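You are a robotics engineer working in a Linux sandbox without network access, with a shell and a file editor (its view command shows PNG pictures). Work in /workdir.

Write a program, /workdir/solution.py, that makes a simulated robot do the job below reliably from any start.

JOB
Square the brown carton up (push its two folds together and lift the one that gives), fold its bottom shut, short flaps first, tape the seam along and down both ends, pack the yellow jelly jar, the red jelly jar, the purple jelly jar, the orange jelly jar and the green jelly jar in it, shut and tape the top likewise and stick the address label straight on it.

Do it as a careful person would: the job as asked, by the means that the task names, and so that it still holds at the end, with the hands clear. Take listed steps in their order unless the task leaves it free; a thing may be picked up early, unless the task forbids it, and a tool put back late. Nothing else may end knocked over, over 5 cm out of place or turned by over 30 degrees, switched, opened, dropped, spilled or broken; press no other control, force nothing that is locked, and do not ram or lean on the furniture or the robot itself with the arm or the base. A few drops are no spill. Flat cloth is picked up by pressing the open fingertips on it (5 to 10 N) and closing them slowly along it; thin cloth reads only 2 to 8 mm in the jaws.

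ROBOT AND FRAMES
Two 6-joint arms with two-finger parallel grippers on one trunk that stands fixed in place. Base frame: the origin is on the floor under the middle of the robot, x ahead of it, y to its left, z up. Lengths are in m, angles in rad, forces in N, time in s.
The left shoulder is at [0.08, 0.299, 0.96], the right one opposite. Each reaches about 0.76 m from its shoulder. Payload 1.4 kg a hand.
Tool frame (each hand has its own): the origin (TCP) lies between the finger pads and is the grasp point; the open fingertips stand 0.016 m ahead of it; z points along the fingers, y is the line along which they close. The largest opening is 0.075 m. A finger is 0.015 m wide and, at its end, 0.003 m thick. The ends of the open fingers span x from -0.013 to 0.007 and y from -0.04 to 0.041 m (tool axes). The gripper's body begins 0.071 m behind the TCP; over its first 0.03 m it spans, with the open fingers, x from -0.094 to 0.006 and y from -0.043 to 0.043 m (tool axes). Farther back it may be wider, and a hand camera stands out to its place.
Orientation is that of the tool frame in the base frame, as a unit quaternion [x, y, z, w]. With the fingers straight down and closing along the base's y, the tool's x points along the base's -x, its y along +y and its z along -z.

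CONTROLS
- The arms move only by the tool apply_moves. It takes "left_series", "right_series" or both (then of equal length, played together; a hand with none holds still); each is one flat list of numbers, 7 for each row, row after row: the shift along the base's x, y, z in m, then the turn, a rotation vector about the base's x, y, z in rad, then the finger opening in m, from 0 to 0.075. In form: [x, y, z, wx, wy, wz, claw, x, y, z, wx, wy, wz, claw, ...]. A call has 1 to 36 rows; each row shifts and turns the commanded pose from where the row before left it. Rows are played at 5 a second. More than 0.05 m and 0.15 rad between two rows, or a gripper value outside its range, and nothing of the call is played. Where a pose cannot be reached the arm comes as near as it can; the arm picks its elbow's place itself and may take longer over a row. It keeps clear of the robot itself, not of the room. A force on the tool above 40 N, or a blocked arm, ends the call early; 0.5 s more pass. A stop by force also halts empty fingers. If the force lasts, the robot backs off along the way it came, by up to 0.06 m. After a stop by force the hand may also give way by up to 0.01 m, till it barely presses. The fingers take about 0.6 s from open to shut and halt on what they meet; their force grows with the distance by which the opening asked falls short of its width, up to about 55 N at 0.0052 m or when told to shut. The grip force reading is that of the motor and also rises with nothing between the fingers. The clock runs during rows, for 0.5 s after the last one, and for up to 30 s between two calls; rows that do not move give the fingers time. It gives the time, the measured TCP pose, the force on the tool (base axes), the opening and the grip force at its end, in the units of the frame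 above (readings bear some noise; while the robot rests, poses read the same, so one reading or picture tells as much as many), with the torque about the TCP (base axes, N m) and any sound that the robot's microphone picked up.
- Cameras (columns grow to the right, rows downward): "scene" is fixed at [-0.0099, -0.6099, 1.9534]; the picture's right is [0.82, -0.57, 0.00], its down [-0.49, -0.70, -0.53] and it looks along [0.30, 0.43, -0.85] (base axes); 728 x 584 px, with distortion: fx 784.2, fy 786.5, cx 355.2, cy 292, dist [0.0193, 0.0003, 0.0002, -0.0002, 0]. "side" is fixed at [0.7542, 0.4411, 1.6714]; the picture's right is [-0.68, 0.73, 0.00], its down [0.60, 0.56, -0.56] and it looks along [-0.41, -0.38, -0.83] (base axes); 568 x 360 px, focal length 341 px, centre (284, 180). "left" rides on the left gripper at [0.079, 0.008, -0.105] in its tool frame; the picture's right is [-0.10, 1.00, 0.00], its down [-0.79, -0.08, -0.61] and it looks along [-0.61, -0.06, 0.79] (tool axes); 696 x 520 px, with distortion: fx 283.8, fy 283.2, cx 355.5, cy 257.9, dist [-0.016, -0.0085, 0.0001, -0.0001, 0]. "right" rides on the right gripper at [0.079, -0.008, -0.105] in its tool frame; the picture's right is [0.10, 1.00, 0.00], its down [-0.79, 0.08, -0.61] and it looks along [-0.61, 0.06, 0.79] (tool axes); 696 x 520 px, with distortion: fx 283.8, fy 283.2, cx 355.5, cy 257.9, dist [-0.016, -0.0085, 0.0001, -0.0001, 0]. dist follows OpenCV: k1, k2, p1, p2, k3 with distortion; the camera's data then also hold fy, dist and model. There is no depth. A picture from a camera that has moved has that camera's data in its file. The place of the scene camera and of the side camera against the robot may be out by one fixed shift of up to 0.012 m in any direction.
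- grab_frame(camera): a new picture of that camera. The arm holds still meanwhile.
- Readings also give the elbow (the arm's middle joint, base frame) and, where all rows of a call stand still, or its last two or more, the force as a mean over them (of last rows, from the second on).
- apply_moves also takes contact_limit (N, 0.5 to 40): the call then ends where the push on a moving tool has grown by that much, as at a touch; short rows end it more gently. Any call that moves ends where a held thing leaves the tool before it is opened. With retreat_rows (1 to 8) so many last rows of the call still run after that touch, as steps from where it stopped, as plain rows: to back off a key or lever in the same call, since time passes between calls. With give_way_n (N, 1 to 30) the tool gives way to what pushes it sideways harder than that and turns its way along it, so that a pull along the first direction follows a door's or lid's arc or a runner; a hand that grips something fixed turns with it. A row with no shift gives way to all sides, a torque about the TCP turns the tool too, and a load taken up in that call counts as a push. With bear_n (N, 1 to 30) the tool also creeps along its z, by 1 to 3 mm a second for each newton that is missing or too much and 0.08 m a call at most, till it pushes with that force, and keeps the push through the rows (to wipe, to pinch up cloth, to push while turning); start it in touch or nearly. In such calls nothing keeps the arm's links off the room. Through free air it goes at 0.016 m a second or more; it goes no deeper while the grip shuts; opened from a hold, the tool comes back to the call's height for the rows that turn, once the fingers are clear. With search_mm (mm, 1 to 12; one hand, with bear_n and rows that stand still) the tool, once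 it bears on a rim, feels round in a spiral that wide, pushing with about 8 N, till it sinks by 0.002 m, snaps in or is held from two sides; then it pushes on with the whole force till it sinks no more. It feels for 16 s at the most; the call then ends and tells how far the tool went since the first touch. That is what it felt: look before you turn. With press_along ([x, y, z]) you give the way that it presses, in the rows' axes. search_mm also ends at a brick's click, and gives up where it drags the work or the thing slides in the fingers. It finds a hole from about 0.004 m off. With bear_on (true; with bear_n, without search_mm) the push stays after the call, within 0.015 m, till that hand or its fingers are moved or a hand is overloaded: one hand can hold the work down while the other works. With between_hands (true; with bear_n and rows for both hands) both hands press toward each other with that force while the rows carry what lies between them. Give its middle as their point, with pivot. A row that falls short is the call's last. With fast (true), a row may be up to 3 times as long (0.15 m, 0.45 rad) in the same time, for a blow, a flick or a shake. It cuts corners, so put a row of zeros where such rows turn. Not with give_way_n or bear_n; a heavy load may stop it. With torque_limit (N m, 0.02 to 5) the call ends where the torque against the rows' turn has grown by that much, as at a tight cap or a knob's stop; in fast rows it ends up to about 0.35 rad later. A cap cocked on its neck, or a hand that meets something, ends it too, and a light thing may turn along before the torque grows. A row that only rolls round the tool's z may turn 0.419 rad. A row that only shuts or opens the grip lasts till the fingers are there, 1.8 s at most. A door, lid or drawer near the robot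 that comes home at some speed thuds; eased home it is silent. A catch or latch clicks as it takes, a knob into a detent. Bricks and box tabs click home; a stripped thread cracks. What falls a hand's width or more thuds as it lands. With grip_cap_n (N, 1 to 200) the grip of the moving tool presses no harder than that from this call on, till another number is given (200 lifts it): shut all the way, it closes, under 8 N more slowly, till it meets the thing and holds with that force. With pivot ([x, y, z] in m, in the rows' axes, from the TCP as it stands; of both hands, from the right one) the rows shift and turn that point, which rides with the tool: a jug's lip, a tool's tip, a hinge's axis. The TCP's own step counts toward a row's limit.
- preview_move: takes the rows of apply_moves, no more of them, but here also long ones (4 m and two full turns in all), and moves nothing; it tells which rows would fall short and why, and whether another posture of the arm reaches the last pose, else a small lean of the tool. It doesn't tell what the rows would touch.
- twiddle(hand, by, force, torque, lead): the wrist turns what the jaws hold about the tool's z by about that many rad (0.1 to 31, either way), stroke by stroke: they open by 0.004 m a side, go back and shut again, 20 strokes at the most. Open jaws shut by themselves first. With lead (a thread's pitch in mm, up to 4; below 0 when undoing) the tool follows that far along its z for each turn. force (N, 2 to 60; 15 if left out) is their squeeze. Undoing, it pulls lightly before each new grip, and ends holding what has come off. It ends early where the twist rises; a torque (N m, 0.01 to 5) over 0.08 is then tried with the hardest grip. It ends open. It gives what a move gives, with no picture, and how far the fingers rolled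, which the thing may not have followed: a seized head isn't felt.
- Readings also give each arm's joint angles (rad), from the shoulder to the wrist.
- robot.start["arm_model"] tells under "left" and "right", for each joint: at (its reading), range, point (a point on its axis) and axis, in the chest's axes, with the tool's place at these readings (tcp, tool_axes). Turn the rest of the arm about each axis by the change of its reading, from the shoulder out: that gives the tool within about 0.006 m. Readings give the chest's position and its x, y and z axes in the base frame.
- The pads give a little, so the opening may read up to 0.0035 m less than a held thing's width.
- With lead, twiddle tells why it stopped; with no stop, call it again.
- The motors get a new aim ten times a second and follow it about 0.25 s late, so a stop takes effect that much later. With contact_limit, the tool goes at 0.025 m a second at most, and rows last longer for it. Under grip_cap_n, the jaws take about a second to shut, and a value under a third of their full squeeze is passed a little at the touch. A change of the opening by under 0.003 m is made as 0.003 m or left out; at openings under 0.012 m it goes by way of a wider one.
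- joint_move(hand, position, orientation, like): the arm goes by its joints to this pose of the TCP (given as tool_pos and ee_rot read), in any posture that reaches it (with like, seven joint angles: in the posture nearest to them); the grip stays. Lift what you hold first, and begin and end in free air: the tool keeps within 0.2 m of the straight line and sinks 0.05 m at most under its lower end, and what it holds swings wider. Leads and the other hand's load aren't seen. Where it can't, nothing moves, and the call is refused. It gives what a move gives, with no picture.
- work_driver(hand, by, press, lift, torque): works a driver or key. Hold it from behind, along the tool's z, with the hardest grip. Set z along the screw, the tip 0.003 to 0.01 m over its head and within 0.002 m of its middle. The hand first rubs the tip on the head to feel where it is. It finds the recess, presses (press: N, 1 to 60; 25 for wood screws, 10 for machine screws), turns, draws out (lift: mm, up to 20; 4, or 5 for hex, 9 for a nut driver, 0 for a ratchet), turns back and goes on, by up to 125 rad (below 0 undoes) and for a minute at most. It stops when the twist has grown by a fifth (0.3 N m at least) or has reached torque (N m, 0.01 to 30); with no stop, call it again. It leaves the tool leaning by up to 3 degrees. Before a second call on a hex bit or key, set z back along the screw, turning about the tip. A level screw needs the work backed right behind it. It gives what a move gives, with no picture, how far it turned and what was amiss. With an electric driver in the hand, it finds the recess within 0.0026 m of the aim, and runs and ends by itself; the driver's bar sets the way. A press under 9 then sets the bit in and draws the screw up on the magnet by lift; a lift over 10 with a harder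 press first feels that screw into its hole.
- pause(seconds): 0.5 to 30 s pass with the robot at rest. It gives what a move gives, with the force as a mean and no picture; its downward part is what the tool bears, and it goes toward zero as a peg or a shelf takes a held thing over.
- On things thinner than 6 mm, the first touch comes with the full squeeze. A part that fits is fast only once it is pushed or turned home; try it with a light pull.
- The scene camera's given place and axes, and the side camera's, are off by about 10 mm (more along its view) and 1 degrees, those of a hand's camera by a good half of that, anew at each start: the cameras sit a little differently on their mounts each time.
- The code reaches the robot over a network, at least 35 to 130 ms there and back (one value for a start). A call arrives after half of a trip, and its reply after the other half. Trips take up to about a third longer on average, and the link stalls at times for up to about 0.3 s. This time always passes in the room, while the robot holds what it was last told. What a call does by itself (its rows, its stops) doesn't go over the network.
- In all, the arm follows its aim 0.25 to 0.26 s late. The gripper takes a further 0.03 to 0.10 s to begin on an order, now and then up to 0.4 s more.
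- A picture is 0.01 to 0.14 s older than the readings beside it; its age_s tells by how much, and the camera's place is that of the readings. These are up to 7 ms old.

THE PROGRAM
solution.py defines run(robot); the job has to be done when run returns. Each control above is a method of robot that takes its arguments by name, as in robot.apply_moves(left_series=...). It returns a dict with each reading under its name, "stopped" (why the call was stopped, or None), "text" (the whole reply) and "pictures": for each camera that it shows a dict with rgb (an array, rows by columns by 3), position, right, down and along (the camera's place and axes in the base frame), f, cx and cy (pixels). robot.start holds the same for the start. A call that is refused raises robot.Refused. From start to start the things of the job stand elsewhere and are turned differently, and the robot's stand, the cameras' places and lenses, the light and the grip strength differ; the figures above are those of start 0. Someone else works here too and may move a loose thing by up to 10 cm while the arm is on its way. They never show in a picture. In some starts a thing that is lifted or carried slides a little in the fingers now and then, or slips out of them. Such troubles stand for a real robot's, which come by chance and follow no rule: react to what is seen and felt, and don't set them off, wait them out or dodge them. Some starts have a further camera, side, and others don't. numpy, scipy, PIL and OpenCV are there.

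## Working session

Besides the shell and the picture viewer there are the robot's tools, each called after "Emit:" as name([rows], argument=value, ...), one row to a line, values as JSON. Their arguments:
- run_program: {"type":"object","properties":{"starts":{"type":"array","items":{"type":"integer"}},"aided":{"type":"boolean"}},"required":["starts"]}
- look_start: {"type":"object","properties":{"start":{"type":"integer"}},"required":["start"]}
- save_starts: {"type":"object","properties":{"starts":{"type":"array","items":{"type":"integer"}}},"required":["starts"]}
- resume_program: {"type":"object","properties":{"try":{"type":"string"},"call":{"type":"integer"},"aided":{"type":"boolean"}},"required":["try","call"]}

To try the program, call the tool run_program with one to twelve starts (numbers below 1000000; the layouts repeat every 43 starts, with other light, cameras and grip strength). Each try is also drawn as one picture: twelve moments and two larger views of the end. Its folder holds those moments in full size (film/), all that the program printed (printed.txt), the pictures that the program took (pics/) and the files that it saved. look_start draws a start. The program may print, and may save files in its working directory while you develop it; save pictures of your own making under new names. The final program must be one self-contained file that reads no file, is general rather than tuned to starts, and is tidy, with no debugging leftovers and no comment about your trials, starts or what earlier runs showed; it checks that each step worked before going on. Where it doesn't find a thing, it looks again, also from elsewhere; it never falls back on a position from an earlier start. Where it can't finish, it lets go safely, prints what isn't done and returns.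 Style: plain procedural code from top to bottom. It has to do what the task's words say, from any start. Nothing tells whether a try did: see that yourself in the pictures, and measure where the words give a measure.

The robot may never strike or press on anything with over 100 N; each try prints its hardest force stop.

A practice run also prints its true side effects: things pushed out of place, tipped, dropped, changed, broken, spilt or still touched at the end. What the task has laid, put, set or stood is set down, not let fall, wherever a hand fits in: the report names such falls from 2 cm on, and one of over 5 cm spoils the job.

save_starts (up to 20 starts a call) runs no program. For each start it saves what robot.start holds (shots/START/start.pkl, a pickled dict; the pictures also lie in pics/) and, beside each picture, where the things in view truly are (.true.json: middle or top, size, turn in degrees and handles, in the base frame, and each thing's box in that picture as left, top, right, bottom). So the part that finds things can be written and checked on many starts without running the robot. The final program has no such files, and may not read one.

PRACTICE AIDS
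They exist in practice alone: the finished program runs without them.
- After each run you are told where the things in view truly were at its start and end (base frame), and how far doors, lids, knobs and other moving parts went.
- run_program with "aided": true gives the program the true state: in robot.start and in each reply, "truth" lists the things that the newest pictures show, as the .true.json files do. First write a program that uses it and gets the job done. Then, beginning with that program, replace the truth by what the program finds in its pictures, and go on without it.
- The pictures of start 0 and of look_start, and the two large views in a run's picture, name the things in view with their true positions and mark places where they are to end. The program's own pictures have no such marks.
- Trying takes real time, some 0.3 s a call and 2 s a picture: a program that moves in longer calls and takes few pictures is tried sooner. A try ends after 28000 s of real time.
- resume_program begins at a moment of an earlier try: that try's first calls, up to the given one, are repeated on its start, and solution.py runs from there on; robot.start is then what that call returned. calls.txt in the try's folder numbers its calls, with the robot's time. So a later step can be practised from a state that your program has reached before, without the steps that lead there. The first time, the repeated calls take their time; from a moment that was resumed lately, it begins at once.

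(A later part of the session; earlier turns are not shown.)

```bash
cd /workdir; rm -rf runs/134_*/pics; grep -E "TROUBLE|FAIL" runs/134_*/log.txt | cut -c1-200; awk '/STEP 2/{f=1} f' runs/134_start141/log.txt | sed -n 18,110p | cut -c1-170
```

```text
runs/134_start130/log.txt:443: TROUBLE pack jar: a move was stopped (stopped in row 5 (left hand): the held thing left the tool; the commanded pose is now the measured one) play:215 < play:61 < move_b
runs/134_start130/log.txt:606: TROUBLE pack jar: a move was stopped (stopped in row 17 (right hand): the held thing left the tool; the commanded pose is now the measured one) play:215 < play:61 < move
runs/134_start130/log.txt:663: TROUBLE pack jar: the green jar is not to be seen seek:44 < see_thing:60 < approach:73 < take_jar:41 < pack_jar:140 < persist:61
runs/134_start130/log.txt:713: TROUBLE pack jar: the green jar is not to be seen seek:44 < pack_jar:135 < persist:61
runs/134_start130/log.txt:763: TROUBLE pack jar: the green jar is not to be seen seek:44 < pack_jar:135 < persist:61
runs/134_start130/log.txt:813: TROUBLE pack jar: the green jar is not to be seen seek:44 < pack_jar:135 < persist:61
runs/134_start130/log.txt:863: TROUBLE pack jar: the green jar is not to be seen seek:44 < pack_jar:135 < persist:61
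runs/134_start130/log.txt:913: TROUBLE pack jar: the green jar is not to be seen seek:44 < pack_jar:135 < persist:61
runs/134_start130/log.txt:FAIL Trouble('a step failed again and again') persist:65 < job:126 < run:5 < run:133
runs/134_start136/log.txt:307: TROUBLE shut and tape: the tape was not laid in one piece tape_right_half:222 < shut_and_tape:114 < persist:61
runs/134_start136/log.txt:853: TROUBLE shut and tape: the tape was not laid in one piece tape_right_half:222 < shut_and_tape:114 < persist:61
runs/134_start136/log.txt:941: TROUBLE shut and tape: the tape was not laid in one piece tape_right_half:222 < shut_and_tape:114 < persist:61
runs/134_start136/log.txt:1031: TROUBLE shut and tape: the tape was not laid in one piece tape_right_half:222 < shut_and_tape:114 < persist:61
runs/134_start136/log.txt:1122: TROUBLE shut and tape: the tape was not laid in one piece tape_right_half:222 < shut_and_tape:114 < persist:61
runs/134_start136/log.txt:1226: TROUBLE shut and tape: the tape was not laid in one piece tape_right_half:222 < shut_and_tape:114 < persist:61
runs/134_start136/log.txt:1344: TROUBLE shut and tape: the tape was not laid in one piece tape_right_half:222 < shut_and_tape:114 < persist:61
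runs/134_start137/log.txt:440: TROUBLE pack jar: the left hand has no hold of the jar check_jar:31 < take_jar:47 < pack_jar:140 < persist:61
runs/134_start138/log.txt:541: TROUBLE pack jar: a move was stopped (stopped in row 5 (right hand): the held thing left the tool; the commanded pose is now the measured one) play:215 < play:61 < move_
runs/134_start140/log.txt:789: TROUBLE shut and tape: the tape was not laid in one piece tape_right_half:222 < shut_and_tape:114 < persist:61
runs/134_start140/log.txt:881: TROUBLE shut and tape: the tape was not laid in one piece tape_right_half:222 < shut_and_tape:114 < persist:61
runs/134_start140/log.txt:974: TROUBLE shut and tape: the tape was not laid in one piece tape_right_half:222 < shut_and_tape:114 < persist:61
runs/134_start140/log.txt:1069: TROUBLE shut and tape: the tape was not laid in one piece tape_right_half:222 < shut_and_tape:114 < persist:61
runs/134_start140/log.txt:1165: TROUBLE shut and tape: the tape was not laid in one piece tape_right_half:222 < shut_and_tape:114 < persist:61
runs/134_start140/log.txt:1267: TROUBLE shut and tape: the tape was not laid in one piece tape_right_half:222 < shut_and_tape:114 < persist:61
runs/134_start140/log.txt:1370: TROUBLE shut and tape: the tape was not laid in one piece tape_right_half:222 < shut_and_tape:114 < persist:61
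runs/134_start140/log.txt:FAIL Trouble('a step failed again and again') persist:65 < job:126 < run:5 < run:133
runs/134_start141/log.txt:311: TROUBLE shut and tape: the tape was not laid in one piece tape_right_half:222 < shut_and_tape:114 < persist:61
runs/134_start141/log.txt:397: TROUBLE shut and tape: the tape was not laid in one piece tape_right_half:222 < shut_and_tape:114 < persist:61
runs/134_start141/log.txt:488: TROUBLE shut and tape: the tape was not laid in one piece tape_right_half:222 < shut_and_tape:114 < persist:61
runs/134_start141/log.txt:582: TROUBLE shut and tape: the tape was not laid in one piece tape_right_half:222 < shut_and_tape:114 < persist:61
runs/134_start141/log.txt:678: TROUBLE shut and tape: the tape was not laid in one piece tape_right_half:222 < shut_and_tape:114 < persist:61
runs/134_start141/log.txt:775: TROUBLE shut and tape: the tape was not laid in one piece tape_right_half:222 < shut_and_tape:114 < persist:61
runs/134_start141/log.txt:866: TROUBLE shut and tape: the tape was not laid in one piece tape_right_half:222 < shut_and_tape:114 < persist:61
runs/134_start141/log.txt:FAIL Trouble('a step failed again and again') persist:65 < job:126 < run:5 < run:133
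runs/134_start152/log.txt:717: TROUBLE shut and tape: a move was stopped (stopped in row 5 (right hand): the held thing left the tool; the commanded pose is now the measured one) play:215 < play:61 < 
213: far [-2.7 -0.4 0. ] 2.8
214: far [-2.3 0.5 0. ] 2.8
221: far [-1.4 -2.8 -0. ] 2.8
228: fold 2 [ 2.5 -17.5 3.3] bb45 fb90 ft-2 lb90 rb90 rw89
235: see 0.53 (0.420,0.026) t-0 y-118 s87 [90 90 91 30] | err[0 1 0] y-0.3 s-2 t90 bb32 fb90 ft-5 lb90 rb90 rw89
242: fold 3 [70.9 13.9 5.6] bb90 fb90 lb90 rb90 rw89
249: see 0.51 (0.413,0.031) t-0 y-117 s87 [90 90 52 91] | err[0 0 0] y-0.0 s-2 t90 bb90 fb53 lb90 rb90 rw89
255: fold 2 [-61.9 -1.5 5.3] bb90 fb90 lb90 rb90 rw89
261: see 0.57 (0.414,0.031) t0 y-117 s87 [90 90 90 91] | err[-1 2 1] y0.7 s-2 t90 bb85 fb90 lb90 rb90 rw89
265: tape gun 0.86 0.76
265: thing tape gun h[0 0 2]r[2 -1 2]
275: see 0.64 (0.413,0.031) t0 y-116 s87 [90 90 90 91] | err[0 1 0] y1.2 s-2 t90 bb85 fb90 lb90 rb90
275: gun 0.55 [ 0.2 -3.7 -1. 1.4] h[0 -3 -6]r[-1 1 -3] h[-4 -4 -5]r[-5 0 -3]
278: roll [128. 2. -49.] h[-4 -5 -4]r[-3 -4 1] err[0 1 0] y1.2 s-2 t90
279: roll [127. 2. -34.] h[-7 -6 -5]r[-7 -6 -3] err[0 1 0] y1.2 s-2 t90 rip
280: roll [128. -0. -7.] h[-4 -4 -5]r[-4 -4 -1] err[0 1 0] y1.2 s-2 t90 rip
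281: roll [94. -0. 28.] h[-4 -4 -5]r[-2 -4 -1] err[0 1 0] y1.2 s-2 t90
283: roll [82. 5. 25.] h[-2 -5 -5]r[-2 -1 -1] err[0 1 0] y1.2 s-2 t90
284: roll [89. -2. 19.] h[-3 -5 -5]r[-1 -3 -1] err[0 1 0] y1.2 s-2 t90 snap, rip
285: roll [71. -2. 19.] h[-2 -6 -4]r[-3 -3 0] err[0 1 0] y1.2 s-2 t90 rip
286: roll [49. -1. 19.] h[-2 -7 -3]r[-1 -2 0] err[0 1 0] y1.2 s-2 t90 rip
287: roll [30. 1. 18.] h[-2 -5 -4]r[-2 -3 0] err[0 1 0] y1.2 s-2 t90 rip
288: roll [ 8. 2. 19.] h[-1 -6 -3]r[-2 -4 1] err[0 1 0] y1.2 s-2 t90 rip
289: roll [13. 6. 29.] h[-3 -5 -5]r[-2 -3 -2] err[0 1 0] y1.2 s-2 t90
290: roll [ 59. -0. 119.] h[-3 -6 -7]r[-3 -3 -3] err[0 1 0] y1.2 s-2 t90 snap
296: see 0.66 (0.413,0.031) t-0 y-116 s87 [90 90 90 91] | err[-1 1 0] y0.9 s-2 t90 bb90 fb90 lb90 rb90
296: gun 0.57 [ 0.608 -0.161 0.464 -0.296] h[-4 -5 -4]r[-4 -1 -1] h[-5 -4 -4]r[-5 -1 -4]
299: roll [130. 1. -51.] h[-5 -4 -4]r[-5 1 -3] err[-1 1 0] y0.9 s-2 t90
300: roll [129. 2. -34.] h[-7 -5 -5]r[-8 -3 -7] err[-1 1 0] y0.9 s-2 t90 rip
301: roll [129. -1. -8.] h[-5 -4 -6]r[-5 -3 -4] err[-1 1 0] y0.9 s-2 t90 rip
302: roll [95. -2. 28.] h[-5 -4 -6]r[-4 -2 -5] err[-1 1 0] y0.9 s-2 t90
304: roll [86. -0. 19.] h[-2 -4 -4]r[-4 -3 -6] err[-1 1 0] y0.9 s-2 t90
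305: roll [88. -1. 18.] h[-2 -4 -5]r[-3 -1 -4] err[-1 1 0] y0.9 s-2 t90 snap, rip
306: roll [72. -0. 18.] h[-2 -5 -4]r[-3 -3 -4] err[-1 1 0] y0.9 s-2 t90 rip
307: roll [50. -0. 18.] h[-2 -6 -3]r[-3 -3 -3] err[-1 1 0] y0.9 s-2 t90 rip
308: roll [28. 0. 18.] h[-2 -6 -4]r[-1 -1 -1] err[-1 1 0] y0.9 s-2 t90 rip
309: roll [ 8. 1. 18.] h[-3 -5 -4]r[0 -3 -3] err[-1 1 0] y0.9 s-2 t90 rip
310: roll [10. 5. 33.] h[-4 -5 -6]r[-2 -2 -5] err[-1 1 0] y0.9 s-2 t90
311: roll [ 60. -1. 119.] h[-4 -5 -7]r[-3 -3 -7] err[-1 1 0] y0.9 s-2 t90 snap
311: TROUBLE shut and tape: the tape was not laid in one piece tape_right_half:222 < shut_and_tape:114 < persist:61
320: down [-3.6 -1.3 -1.9] [-2. 0.1 0. ] h[-4 -1 5]r[-3 0 -10]
327: see 0.72 (0.412,0.031) t-0 y-118 s89 [90 90 90 91] | err[0 0 0] y-0.6 s-0 t90 fb90 lb90 rb90 rw89
332: see 0.73 (0.412,0.032) t-0 y-118 s89 [90 90 91 91] | err[-1 0 0] y-0.5 s-0 t90 bb90 fb90 lb90 rb90 rw89
343: fold 2 [-61.3 -2.1 4.5] bb90 fb90 lb90 rb90
347: see 0.64 (0.416,0.032) t-0 y-118 s89 [90 90 90 91] | err[-2 1 0] y-0.8 s-0 t90 bb90 fb90 lb90 rb90
351: tape gun 0.89 0.78
351: thing tape gun h[1 -2 1]r[-1 0 1]
361: see 0.59 (0.416,0.032) t-0 y-118 s89 [90 90 90 91] | err[-2 1 0] y-0.7 s0 t90 bb90 fb90 lb90 rb90
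361: gun 0.52 [ 0.2 -4.1 -1.3 1.5] h[0 -3 -7]r[-3 3 -2] h[-5 -5 -6]r[-7 2 -2]
364: roll [133. 3. -51.] h[-6 -5 -5]r[-6 0 -1] err[-3 1 0] y-0.7 s0 t90
365: roll [129. 4. -36.] h[-7 -7 -5]r[-8 -4 -4] err[-3 0 0] y-0.7 s0 t90 rip
366: roll [130. 1. -9.] h[-5 -6 -5]r[-5 -4 0] err[-3 0 0] y-0.7 s0 t90 rip
367: roll [95. 1. 25.] h[-4 -6 -5]r[-3 -4 1] err[-3 0 0] y-0.7 s0 t90
370: roll [86. 1. 21.] h[-4 -5 -6]r[-5 -2 0] err[-3 0 0] y-0.7 s0 t90
371: roll [90. -1. 19.] h[-3 -7 -5]r[-2 -2 -1] err[-3 0 0] y-0.7 s0 t90 snap, rip
372: roll [72. -1. 19.] h[-2 -7 -5]r[-2 -1 0] err[-3 0 0] y-0.7 s0 t90 rip
373: roll [52. 1. 20.] h[-3 -6 -6]r[-2 -3 -1] err[-3 0 0] y-0.7 s0 t90 rip
374: roll [30. 0. 19.] h[-2 -7 -5]r[-4 -3 0] err[-3 0 0] y-0.7 s0 t90 rip
375: roll [ 8. -1. 20.] h[-3 -7 -4]r[-4 -4 1] err[-3 0 0] y-0.7 s0 t90 rip
376: roll [11. 2. 32.] h[-4 -6 -5]r[-3 -2 -3] err[-3 0 0] y-0.7 s0 t90
377: roll [ 61. 2. 120.] h[-4 -6 -8]r[-5 -2 -5] err[-3 0 0] y-0.7 s0 t90 snap
383: see 0.60 (0.416,0.033) t-0 y-118 s89 [90 90 90 91] | err[-4 0 0] y-0.8 s0 t90 bb90 fb90 lb90 rb90
383: gun 0.55 [ 0.163 -0.314 -0.178 -0.057] h[-5 -5 -5]r[-5 0 -2] h[-5 -5 -5]r[-5 0 -3]
386: roll [132. 0. -53.] h[-6 -5 -5]r[-6 -4 -2] err[-3 0 0] y-0.8 s0 t90
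387: roll [130. 2. -37.] h[-8 -7 -6]r[-8 -6 -3] err[-4 0 0] y-0.8 s0 t90 rip
388: roll [130. -0. -11.] h[-6 -6 -5]r[-5 -4 -2] err[-3 0 -1] y-0.8 s0 t90 rip
389: roll [94. -1. 29.] h[-5 -5 -5]r[-6 -5 -2] err[-4 0 0] y-0.8 s0 t90
390: roll [84. -1. 21.] h[-4 -5 -5]r[-4 -3 0] err[-4 0 0] y-0.8 s0 t90
391: roll [86. -1. 20.] h[-4 -6 -5]r[-2 -5 -2] err[-4 0 0] y-0.8 s0 t90 snap, rip
392: roll [70. 1. 20.] h[-3 -7 -5]r[-4 -5 -2] err[-4 0 0] y-0.8 s0 t90 rip
393: roll [50. 1. 19.] h[-3 -6 -5]r[-5 -3 -2] err[-4 0 0] y-0.8 s0 t90 rip
394: roll [29. 0. 20.] h[-3 -7 -5]r[-2 -3 2] err[-4 0 0] y-0.8 s0 t90 rip
395: roll [ 7. -0. 20.] h[-3 -7 -3]r[-3 -3 -1] err[-4 0 0] y-0.8 s0 t90 rip
396: roll [10. 2. 29.] h[-5 -5 -6]r[-5 -1 -3] err[-4 0 0] y-0.8 s0 t90
397: roll [ 62. 1. 118.] h[-4 -7 -7]r[-5 -3 -4] err[-4 0 0] y-0.8 s0 t90 snap
397: TROUBLE shut and tape: the tape was not laid in one piece tape_right_half:222 < shut_and_tape:114 < persist:61
406: down [-2.2 -0.1 -2.3] [ 0.8 1.1 -0.6] h[-6 -2 5]r[-4 -1 -7]
413: see 0.72 (0.415,0.030) t0 y-118 s88 [90 90 90 91] | err[0 0 0] y-0.2 s-0 t90 fb90 lb90 rb90 rw88
418: see 0.72 (0.415,0.031) t-0 y-118 s88 [90 90 91 90] | err[-1 0 0] y-0.3 s-0 t90 bb90 fb90 lb90 rb90 rw88
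429: fold 2 [-61.4 -2.6 5.2] bb90 fb90 lb90 rb90
433: see 0.60 (0.418,0.032) t-0 y-118 s88 [90 90 90 90] | err[-4 1 0] y-0.6 s-0 t90 bb90 fb90 lb90 rb90
437: tape gun 0.89 0.78
437: thing tape gun h[0 1 1]r[3 -3 1]
447: see 0.57 (0.419,0.032) t-0 y-118 s88 [90 90 90 90] | err[-4 0 0] y-0.4 s0 t90 bb90 fb90 lb90 rb90
447: gun 0.55 [ 0.1 -4.1 -0.9 1.4] h[0 -2 -6]r[0 0 -1] h[-5 -3 -5]r[-4 -1 0]
452: roll [130. 1. -48.] h[-5 -5 -4]r[-3 -4 0] err[-4 0 -1] y-0.4 s0 t90
453: roll [129. 2. -37.] h[-6 -6 -4]r[-6 -4 -4] err[-4 0 0] y-0.4 s0 t90 rip
454: roll [131. -1. -8.] h[-5 -4 -5]r[-4 -4 -1] err[-4 0 0] y-0.4 s0 t90 rip
455: roll [93. -2. 28.] h[-4 -5 -5]r[-3 -4 0] err[-4 0 0] y-0.4 s0 t90
458: roll [86. 1. 20.] h[-3 -5 -5]r[-3 -3 -3] err[-4 0 0] y-0.4 s0 t90
459: roll [87. 0. 19.] h[-3 -6 -5]r[-3 -2 -1] err[-4 0 0] y-0.4 s0 t90 snap, rip
460: roll [72. 0. 19.] h[-2 -7 -4]r[-3 -4 1] err[-3 0 0] y-0.4 s0 t90 rip
461: roll [51. -0. 19.] h[-2 -6 -4]r[-3 -4 1] err[-3 0 0] y-0.4 s0 t90 rip
```

```bash
cd /workdir && ls && ls runs && wc -l src/*
```

```text
build.py
cache
dev
last.sh
lay.py
logs.sh
pics
runs
shots
solution.py
src
src_133
src_134
start0
two.sh
v
z.sh
004_start0
005_start0
006_start41
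007_start41
008_start41
009_start17
010_start17
011_start17
012_start17
013_start17
014_start17
014_start41
015_start17
016_start17
017_start17
018_start17
019_start17
020_start17
021_start17
022_start17
023_start17
024_start17
025_start17
026_start17
027_start17
028_start17
029_start17
030_start17
031_start17
032_start17
033_start17
034_start17
035_start17
036_start17
037_start17
038_start17
039_start17
040_start17
041_start17
042_start17
043_start17
044_start17
045_start17
046_start17
047_start17
048_start17
049_start17
050_start17
051_start17
052_start17
053_start17
054_start17
055_start17
056_start17
057_start17
058_start17
059_start17
060_start17
061_start17
062_start17
063_start17
064_start17
065_start17
066_start17
067_start17
068_start17
069_start17
070_start17
071_start17
072_start17
073_start17
074_start17
075_start17
076_start17
077_start17
078_start17
079_start17
080_start17
081_start17
082_start17
083_start17
084_start17
085_start17
086_start17
087_start17
088_start17
089_start17
090_start17
091_start17
092_start17
093_start17
094_start17
095_start17
096_start17
097_start17
098_start17
099_start17
100_start17
101_start17
102_start0
102_start1
102_start2
102_start21
102_start29
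102_start9
103_start0
103_start17
103_start2
103_start9
104_start2
105_start0
105_start17
106_start0
106_start17
107_start0
107_start17
108_start0
109_start0
109_start17
110_start0
111_start0
112_start0
113_start0
114_start17
115_start17
116_start17
117_start17
118_start17
119_start17
120_start17
121_start17
122_start17
123_start0
123_start17
123_start5
124_start0
124_start1
124_start12
124_start19
124_start23
124_start29
124_start3
124_start35
124_start5
124_start8
125_start0
125_start1
125_start12
125_start19
125_start21
125_start29
125_start3
125_start35
125_start38
125_start5
125_start60
125_start8
126_start45
126_start47
126_start49
126_start50
126_start52
126_start53
126_start54
126_start56
126_start62
126_start66
126_start72
126_start77
127_start49
127_start53
127_start54
127_start56
127_start57
127_start58
127_start59
127_start61
127_start63
127_start65
127_start66
127_start67
129_start53
129_start56
129_start61
129_start65
129_start68
129_start69
129_start70
129_start71
129_start73
129_start74
129_start75
129_start76
130_start53
130_start56
130_start61
130_start74
130_start75
130_start76
130_start79
130_start80
130_start82
130_start83
130_start84
130_start85
133_start105
133_start109
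133_start115
133_start120
133_start121
133_start124
133_start126
133_start86
133_start87
133_start88
133_start89
133_start95
134_start130
134_start133
134_start134
134_start135
134_start136
134_start137
134_start138
134_start140
134_start141
134_start152
134_start158
134_start163
   246 src/a_base.py
   314 src/b_motion.py
   110 src/c_room.py
    37 src/d_carton.py
   174 src/e_see.py
   202 src/f_find.py
    65 src/g_plan.py
    84 src/h_look.py
   234 src/i_open.py
   293 src/j_close.py
    93 src/k_carry.py
   270 src/l_tape.py
    45 src/m_turn.py
   154 src/n_jars.py
   108 src/o_label.py
   171 src/p_job.py
  2600 total
```

```bash
cd /workdir && cat src/l_tape.py
```

```text
# ---------------------------------------------------------------- taping

GUN_GRIPS = {RIGHT: (vec(-0.196, 0.0335, 0.003), pointing(0, 30)), LEFT: (vec(-0.239, 0.0335, 0.005), tool_axes(rot_y(rad(10)) @ EZ, EX))}
HANDOVER_AXES = rot_z(rad(46)) @ rot_y(rad(20)) @ rot_x(rad(89))
HANDOVER = vec(0.32, 0.14, 1.182) - HANDOVER_AXES @ (-0.22, 0.0335, 0), HANDOVER_AXES
ROLLER, LEG, TAPE_FORCE, DROOP = 0.012, 0.042, 5.5, 1.0
TOP, HOLDING_FORCE, STEADYING = CARD + ROLLER, 11, pointing(180, 40)
END, LEAN = {RIGHT: 1.0, LEFT: -1.0}, {RIGHT: 28, LEFT: 23}
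END_VIEW = {RIGHT: (0.13, 0.01, 0.07, pointing(185, 30)), LEFT: (-0.14, 0.02, 0.06, pointing(60, 35))}


def gun_grip(hand, p, R, claw):
    return p + R @ GUN_GRIPS[hand][0], R @ GUN_GRIPS[hand][1], claw, NO_PUSH


def holds_gun(hand):
    return holds(hand, 0.015, 0.03)


def check_gun(hand):
    if not holds_gun(hand):
        raise Trouble(f"the {hand} hand has no hold of the tape gun")


def hold_gun(hand, p, R, droop=0.0):
    """The pads turn the handle flush with them; held level, the gun then droops between them."""
    place, axes = where(hand)
    gripped = (place - p) @ R * (1, 0, 1) + HANDLE[0] * EY
    R = turn(np.cross(R[:, 1], axes[:, 1] * np.sign(R[:, 1] @ axes[:, 1]))) @ R @ rot_y(rad(droop))
    hold(hand, GUN, place - R @ gripped, R)


def see_gun(hand):
    """Learns from the other cameras' last pictures how the gun has settled in the hand."""
    def settled(x):
        Q = R @ rot_y(rad(x[0])) @ R.T
        return place + Q @ (p - place) + R @ x[1:], Q @ R

    (p, R), place, S.held[hand] = held_pose(hand), where(hand)[0], balls()
    views = [look(view["hand"], view) for view in S.views if view["hand"] != hand]
    fits = [fit_edges(views, lambda x: thing_outline(GUN, *settled(x)), [a, 0, 0, 0], [3, 0.004, 0.002, 0.002]) for a in range(-9, 10, 3)]
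    x, score = max(fits, key=lambda fit: fit[1] - 0.0003 * fit[0][0] ** 2)
    note("gun", round(score, 2), x * (1, 1000, 1000, 1000), herr(GUN, p, R), herr(GUN, *settled(x)))
    hold(hand, GUN, *settled(x * (score > 0.45)))


def take_gun():
    goal = approach(RIGHT, GUN, lambda gun: gun_grip(RIGHT, gun.p, gun.R, 0.055), 0.06)
    gun = S.things[GUN]
    move(RIGHT, backed(goal, 0.04), goal, speed=0.06)
    settle(RIGHT)
    close(RIGHT)
    check_gun(RIGHT)
    hold_gun(RIGHT, gun.p, gun.R, DROOP)
    S.gun_place = S.gun_place or gun
    move(RIGHT, bring(RIGHT, gun.p + 0.02 * EZ, gun.R), bring(RIGHT, gun.p + 0.09 * EZ, gun.R), speed=0.1)
    check_gun(RIGHT)


def put_gun_back():
    if S.grip[LEFT]:
        hand_over(LEFT)
        rest(LEFT)
    if not S.grip[RIGHT]:
        return
    p, R = S.gun_place.p, S.gun_place.R
    hold_gun(RIGHT, *held_pose(RIGHT), 2 * DROOP)
    travel(RIGHT, bring(RIGHT, p + 0.07 * EZ, R))
    set_down(RIGHT, p, R, 0.05)
    move(RIGHT, backed(S.aim[RIGHT], 0.07), speed=0.1)


def hand_over(giver):
    taker, (p, R) = OTHER[giver], HANDOVER
    travel(giver, bring(giver, p - 0.015 * EZ, R))
    move(giver, bring(giver, p, R))
    check_gun(giver)
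    travel(taker, backed(gun_grip(taker, p, R, 0.06), 0.07))
    move(taker, gun_grip(taker, *held_pose(giver), 0.06), speed=0.08)
    settle(taker)
    close(taker)
    check_gun(taker)
    hold_gun(taker, *held_pose(giver))
    unhold(giver)
    let_go = pose(giver, claw=0.06)
    move_both({taker: [S.aim[taker]] * 6 + [pose(taker, S.aim[taker][0] + 0.012 * EZ)],
               giver: [S.aim[giver]] * 2 + [let_go] * 3 + [backed(let_go, 0.08)]}, speed=0.1)
    check_gun(taker)


def gun_on_seam(hand, along, z, w=0.0, lean=0):
    """The roller on the seam, at this distance from the middle toward the hand's end; the handle leans back by lean more than usual."""
    out, a = END[hand] * EX, rad(LEAN[hand] + lean)
    ahead = -(out * np.sin(a) + EZ * np.cos(a))
    axes = np.column_stack([ahead, np.cross(np.cross(out, EZ), ahead), np.cross(out, EZ)])
    return S.box.middle + S.box.axes @ (along * out + (0, w, z)), S.box.axes @ axes


def roller(hand, along, z, w=0.0, push=(0, 0), lean=0):
    return bring(hand, *gun_on_seam(hand, along, z, w, lean), S.box.axes @ (push[0] * END[hand], 0, push[1]))


def roll(hand, *path, speed=0.04):
    """Rolls while the other hand keeps the carton from sliding."""
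    move_both(braced(hand, path), speed)
    check_gun(hand)
    note("roll", ((held_pose(hand)[0] - S.box.middle) @ S.box.axes * 1000).round(), herr(GUN, *held_pose(hand)), terr(S.box), S.reply.get("heard", ""))


def tape_end_wall(hand):
    """Lays tape up the end wall; tells the roller's place across the seam at which tape was heard coming off, or None."""
    wall = HALF_LENGTH + CARD + ROLLER
    for w in (0, -0.007, 0.007):
        move(hand, roller(hand, wall + 0.012, -LEG, w), speed=0.06)
        settle(hand, within=0.001, most=4)
        S.heard = ""
        roll(hand, roller(hand, wall - 0.006, -LEG, w), speed=0.03)
        roll(hand, *[roller(hand, wall, z, w, (-TAPE_FORCE, 0)) for z in (-LEG, -LEG + 0.012)], speed=0.02)
        if "rip" in S.heard:
            roll(hand, *[roller(hand, wall, z, w, (-f, 0)) for z, f in ((-0.014, TAPE_FORCE), (-0.006, 3), (-0.003, 0))], speed=0.025)
            return w
        roll(hand, roller(hand, wall + 0.012, -LEG + 0.012, w))
    return None


def run_along(hand, w, *places):
    """Presses tape on the seam up to each of the places, steering against the roller's drift."""
    for along in places:
        p, R = S.aim[hand][:2]
        drift = np.clip((held_pose(hand)[0] - p - R @ S.grip[hand].p) @ S.box.axes[:, 1], -0.015, 0.015)
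        roll(hand, roller(hand, along, TOP - 0.003, w - 0.7 * drift, (0, -TAPE_FORCE), 3), speed=0.03)


def lay_strip(hand, stop, make_way=None):
    """Up the end wall, over the edge and along the seam to stop, where lifting the gun back cuts the tape; tells if it was laid in one piece."""
    w = tape_end_wall(hand)
    if w is None:
        return False
    roll(hand, *[roller(hand, *place, w) for place in ((0.128, 0.012), (0.116, 0.029), (0.094, 0.029))], speed=0.05)
    settle(hand, most=3)
    roll(hand, roller(hand, 0.094, TOP - 0.008, w), speed=0.05)
    run_along(hand, w / 2, 0.094, 0.076)
    if make_way:
        make_way()
    torn, S.heard = "snap" in S.heard, ""
    run_along(hand, w / 2, *np.linspace(0.076, stop, 4)[1:])
    laid, torn = "rip" in S.heard, torn or "snap" in S.heard
    S.tape_holds |= laid
    roll(hand, roller(hand, stop, TOP - 0.003, w / 2, (0, -2), 12), roller(hand, stop, TOP + 0.015, w / 2, lean=16), speed=0.03)
    roll(hand, roller(hand, stop + 0.02, 0.06, lean=14), roller(hand, stop + 0.05, 0.12, lean=12), speed=0.08)
    return laid and not torn


def hover(hand):
    travel(hand, roller(hand, 0.16, 0.0))
    move(hand, roller(hand, 0.15, -LEG), speed=0.1)


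def steady(u):
    """The right hand's open fingertips, on both sides of the seam, keep the carton in place."""
    move(RIGHT, at(u, 0, 0.014, STEADYING, 0.04), at(u, 0, 0.001, STEADYING, 0.04), speed=0.06)
    push_with(RIGHT, -HOLDING_FORCE * EZ)


def lift_off(hand, by=0.06):
    ease(hand)
    shift(hand, by * EZ, speed=0.08)


def push_carton(hand, place, inward, R, claw, middle, yaw):
    """The fingertips push the shut carton at a place on a wall, and keep to it on the way to the new pose."""
    def pusher(share, off, up=0.0, press=0):
        base = frame(*blend(start, (middle, rot_z(rad(yaw))), share))
        return on(base, place - (0.004 + off) * inward + up * EZ, R, claw, press * inward)

    start = S.box.middle, S.box.axes
    travel(hand, pusher(0, 0.02, 0.04))
    move(hand, pusher(0, 0.012), pusher(0, 0), *[pusher(share, 0, 0, 2) for share in np.linspace(0.15, 1, 6)], speed=0.04)
    move(hand, pusher(1, 0.015), pusher(1, 0.02, 0.08), speed=0.08)
    expect(x=middle[0], y=middle[1], yaw=yaw)
    rest(hand)
    see_carton(0.012, 6)


def push_back(hand, place, inward, R, slack):
    """Pushes the carton straight toward the working place if it lies more than slack short of it."""
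    way = S.box.axes @ inward
    short = (WORKING_PLACES[0][:2] - S.box.middle[:2]) @ way[:2]
    if short > slack and S.box.stance == STANDING and S.box.yaw > -135:
        note("back", hand, short)
        push_carton(hand, place, inward, R, 0.06, S.box.middle + (short - 0.01) * way, S.box.yaw)


def push_away():
    push_back(LEFT, vec(0, -HALF_WIDTH - CARD, -0.055), EY, pointing(90, 40), 0.025)


def push_to_the_left():
    push_back(RIGHT, vec(HALF_LENGTH + CARD, 0, -0.04), -EX, STEADYING, 0.04)


def make_room():
    """Pushes the carton to the right if the feeder leaves the gun no room at its left end."""
    for _ in range(2):
        if room_for(placed(GUN_NOSE, *gun_on_seam(LEFT, 0.15, -LEG))) < 0.01 and S.box.middle[1] > -0.05:
            note("room")
            rest(RIGHT)
            push_carton(LEFT, vec(-HALF_LENGTH - CARD, -0.055, -0.018), EX, ACROSS_FLAT, 0.0, S.box.middle + (0.005, -0.055, 0), S.box.yaw)


def tape_right_half():
    """The left hand holds the flaps down meanwhile."""
    take_gun()
    for _ in range(2):
        hover(RIGHT)
        see_carton(0.003, 1)
        see_gun(RIGHT)
        if lay_strip(RIGHT, 0.012):
            return
    raise Trouble("the tape was not laid in one piece")


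def tape_left_half():
    """The left hand lays a strip from its end till it overlaps the first one; the right hand keeps the carton in place."""
    def make_way():
        lift_off(RIGHT, 0.014)
        steady(0.088)

    if not S.grip[LEFT]:
        make_room()
        if not S.grip[RIGHT]:
            take_gun()
        hand_over(RIGHT)
    for _ in range(2):
        hover(LEFT)
        travel(RIGHT, at(0.025, 0, 0.05, STEADYING, 0.04))
        see_carton(0.005, 2)
        see_gun(LEFT)
        steady(0.025)
        whole = lay_strip(LEFT, -0.048, make_way)
        lift_off(RIGHT)
        if whole:
            return
    raise Trouble("the tape was not laid in one piece")


def look_from(hand, u, w, z, R):
    travel(hand, at(u, w, z, R, WIDE))
    view = look(hand)
    rest(hand)
    return view


def tape_missing(hand):
    """Whether a place on this hand's half of the seam, or on its end wall, has neither more colour nor more gloss than the card beside it."""
    places = [(u, CARD + 0.001) for u in np.arange(0, 0.101, 0.02)] + [(HALF_LENGTH + CARD + 0.002, -z) for z in (0.012, 0.03)]
    slant = 1 / np.tan(rad(S.box.skew))
    points = np.array([[(END[hand] * u + slant * w, w, z) for w in (-0.045, -0.01, 0.01, 0.045)] for u, z in places]) @ S.box.axes.T + S.box.middle
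    most = np.full(len(places), np.nan)
    for view in [look_from(hand, *END_VIEW[hand]), *S.views]:
        pixels, shown = project(view, points)
        shown &= ~hidden(points.reshape(-1, 3), view["place"], S.box.boxes).reshape(shown.shape)
        colours = sample(view["smooth"], pixels) + 1
        vivid, bright = (x[:, 1:3].mean(1) - x[:, ::3].mean(1) for x in (1 - colours.min(2) / colours.max(2), np.log(colours.max(2))))
        clear = shown.all(1) & (np.linalg.norm(pixels[:, 0] - pixels[:, 3], axis=1) > 25)
        most = np.fmax(most, np.where(clear, abs(vivid) + bright.clip(0), np.nan))
    note("tape", hand, (most * 100).round())
    return (most < 0.06).any()
```

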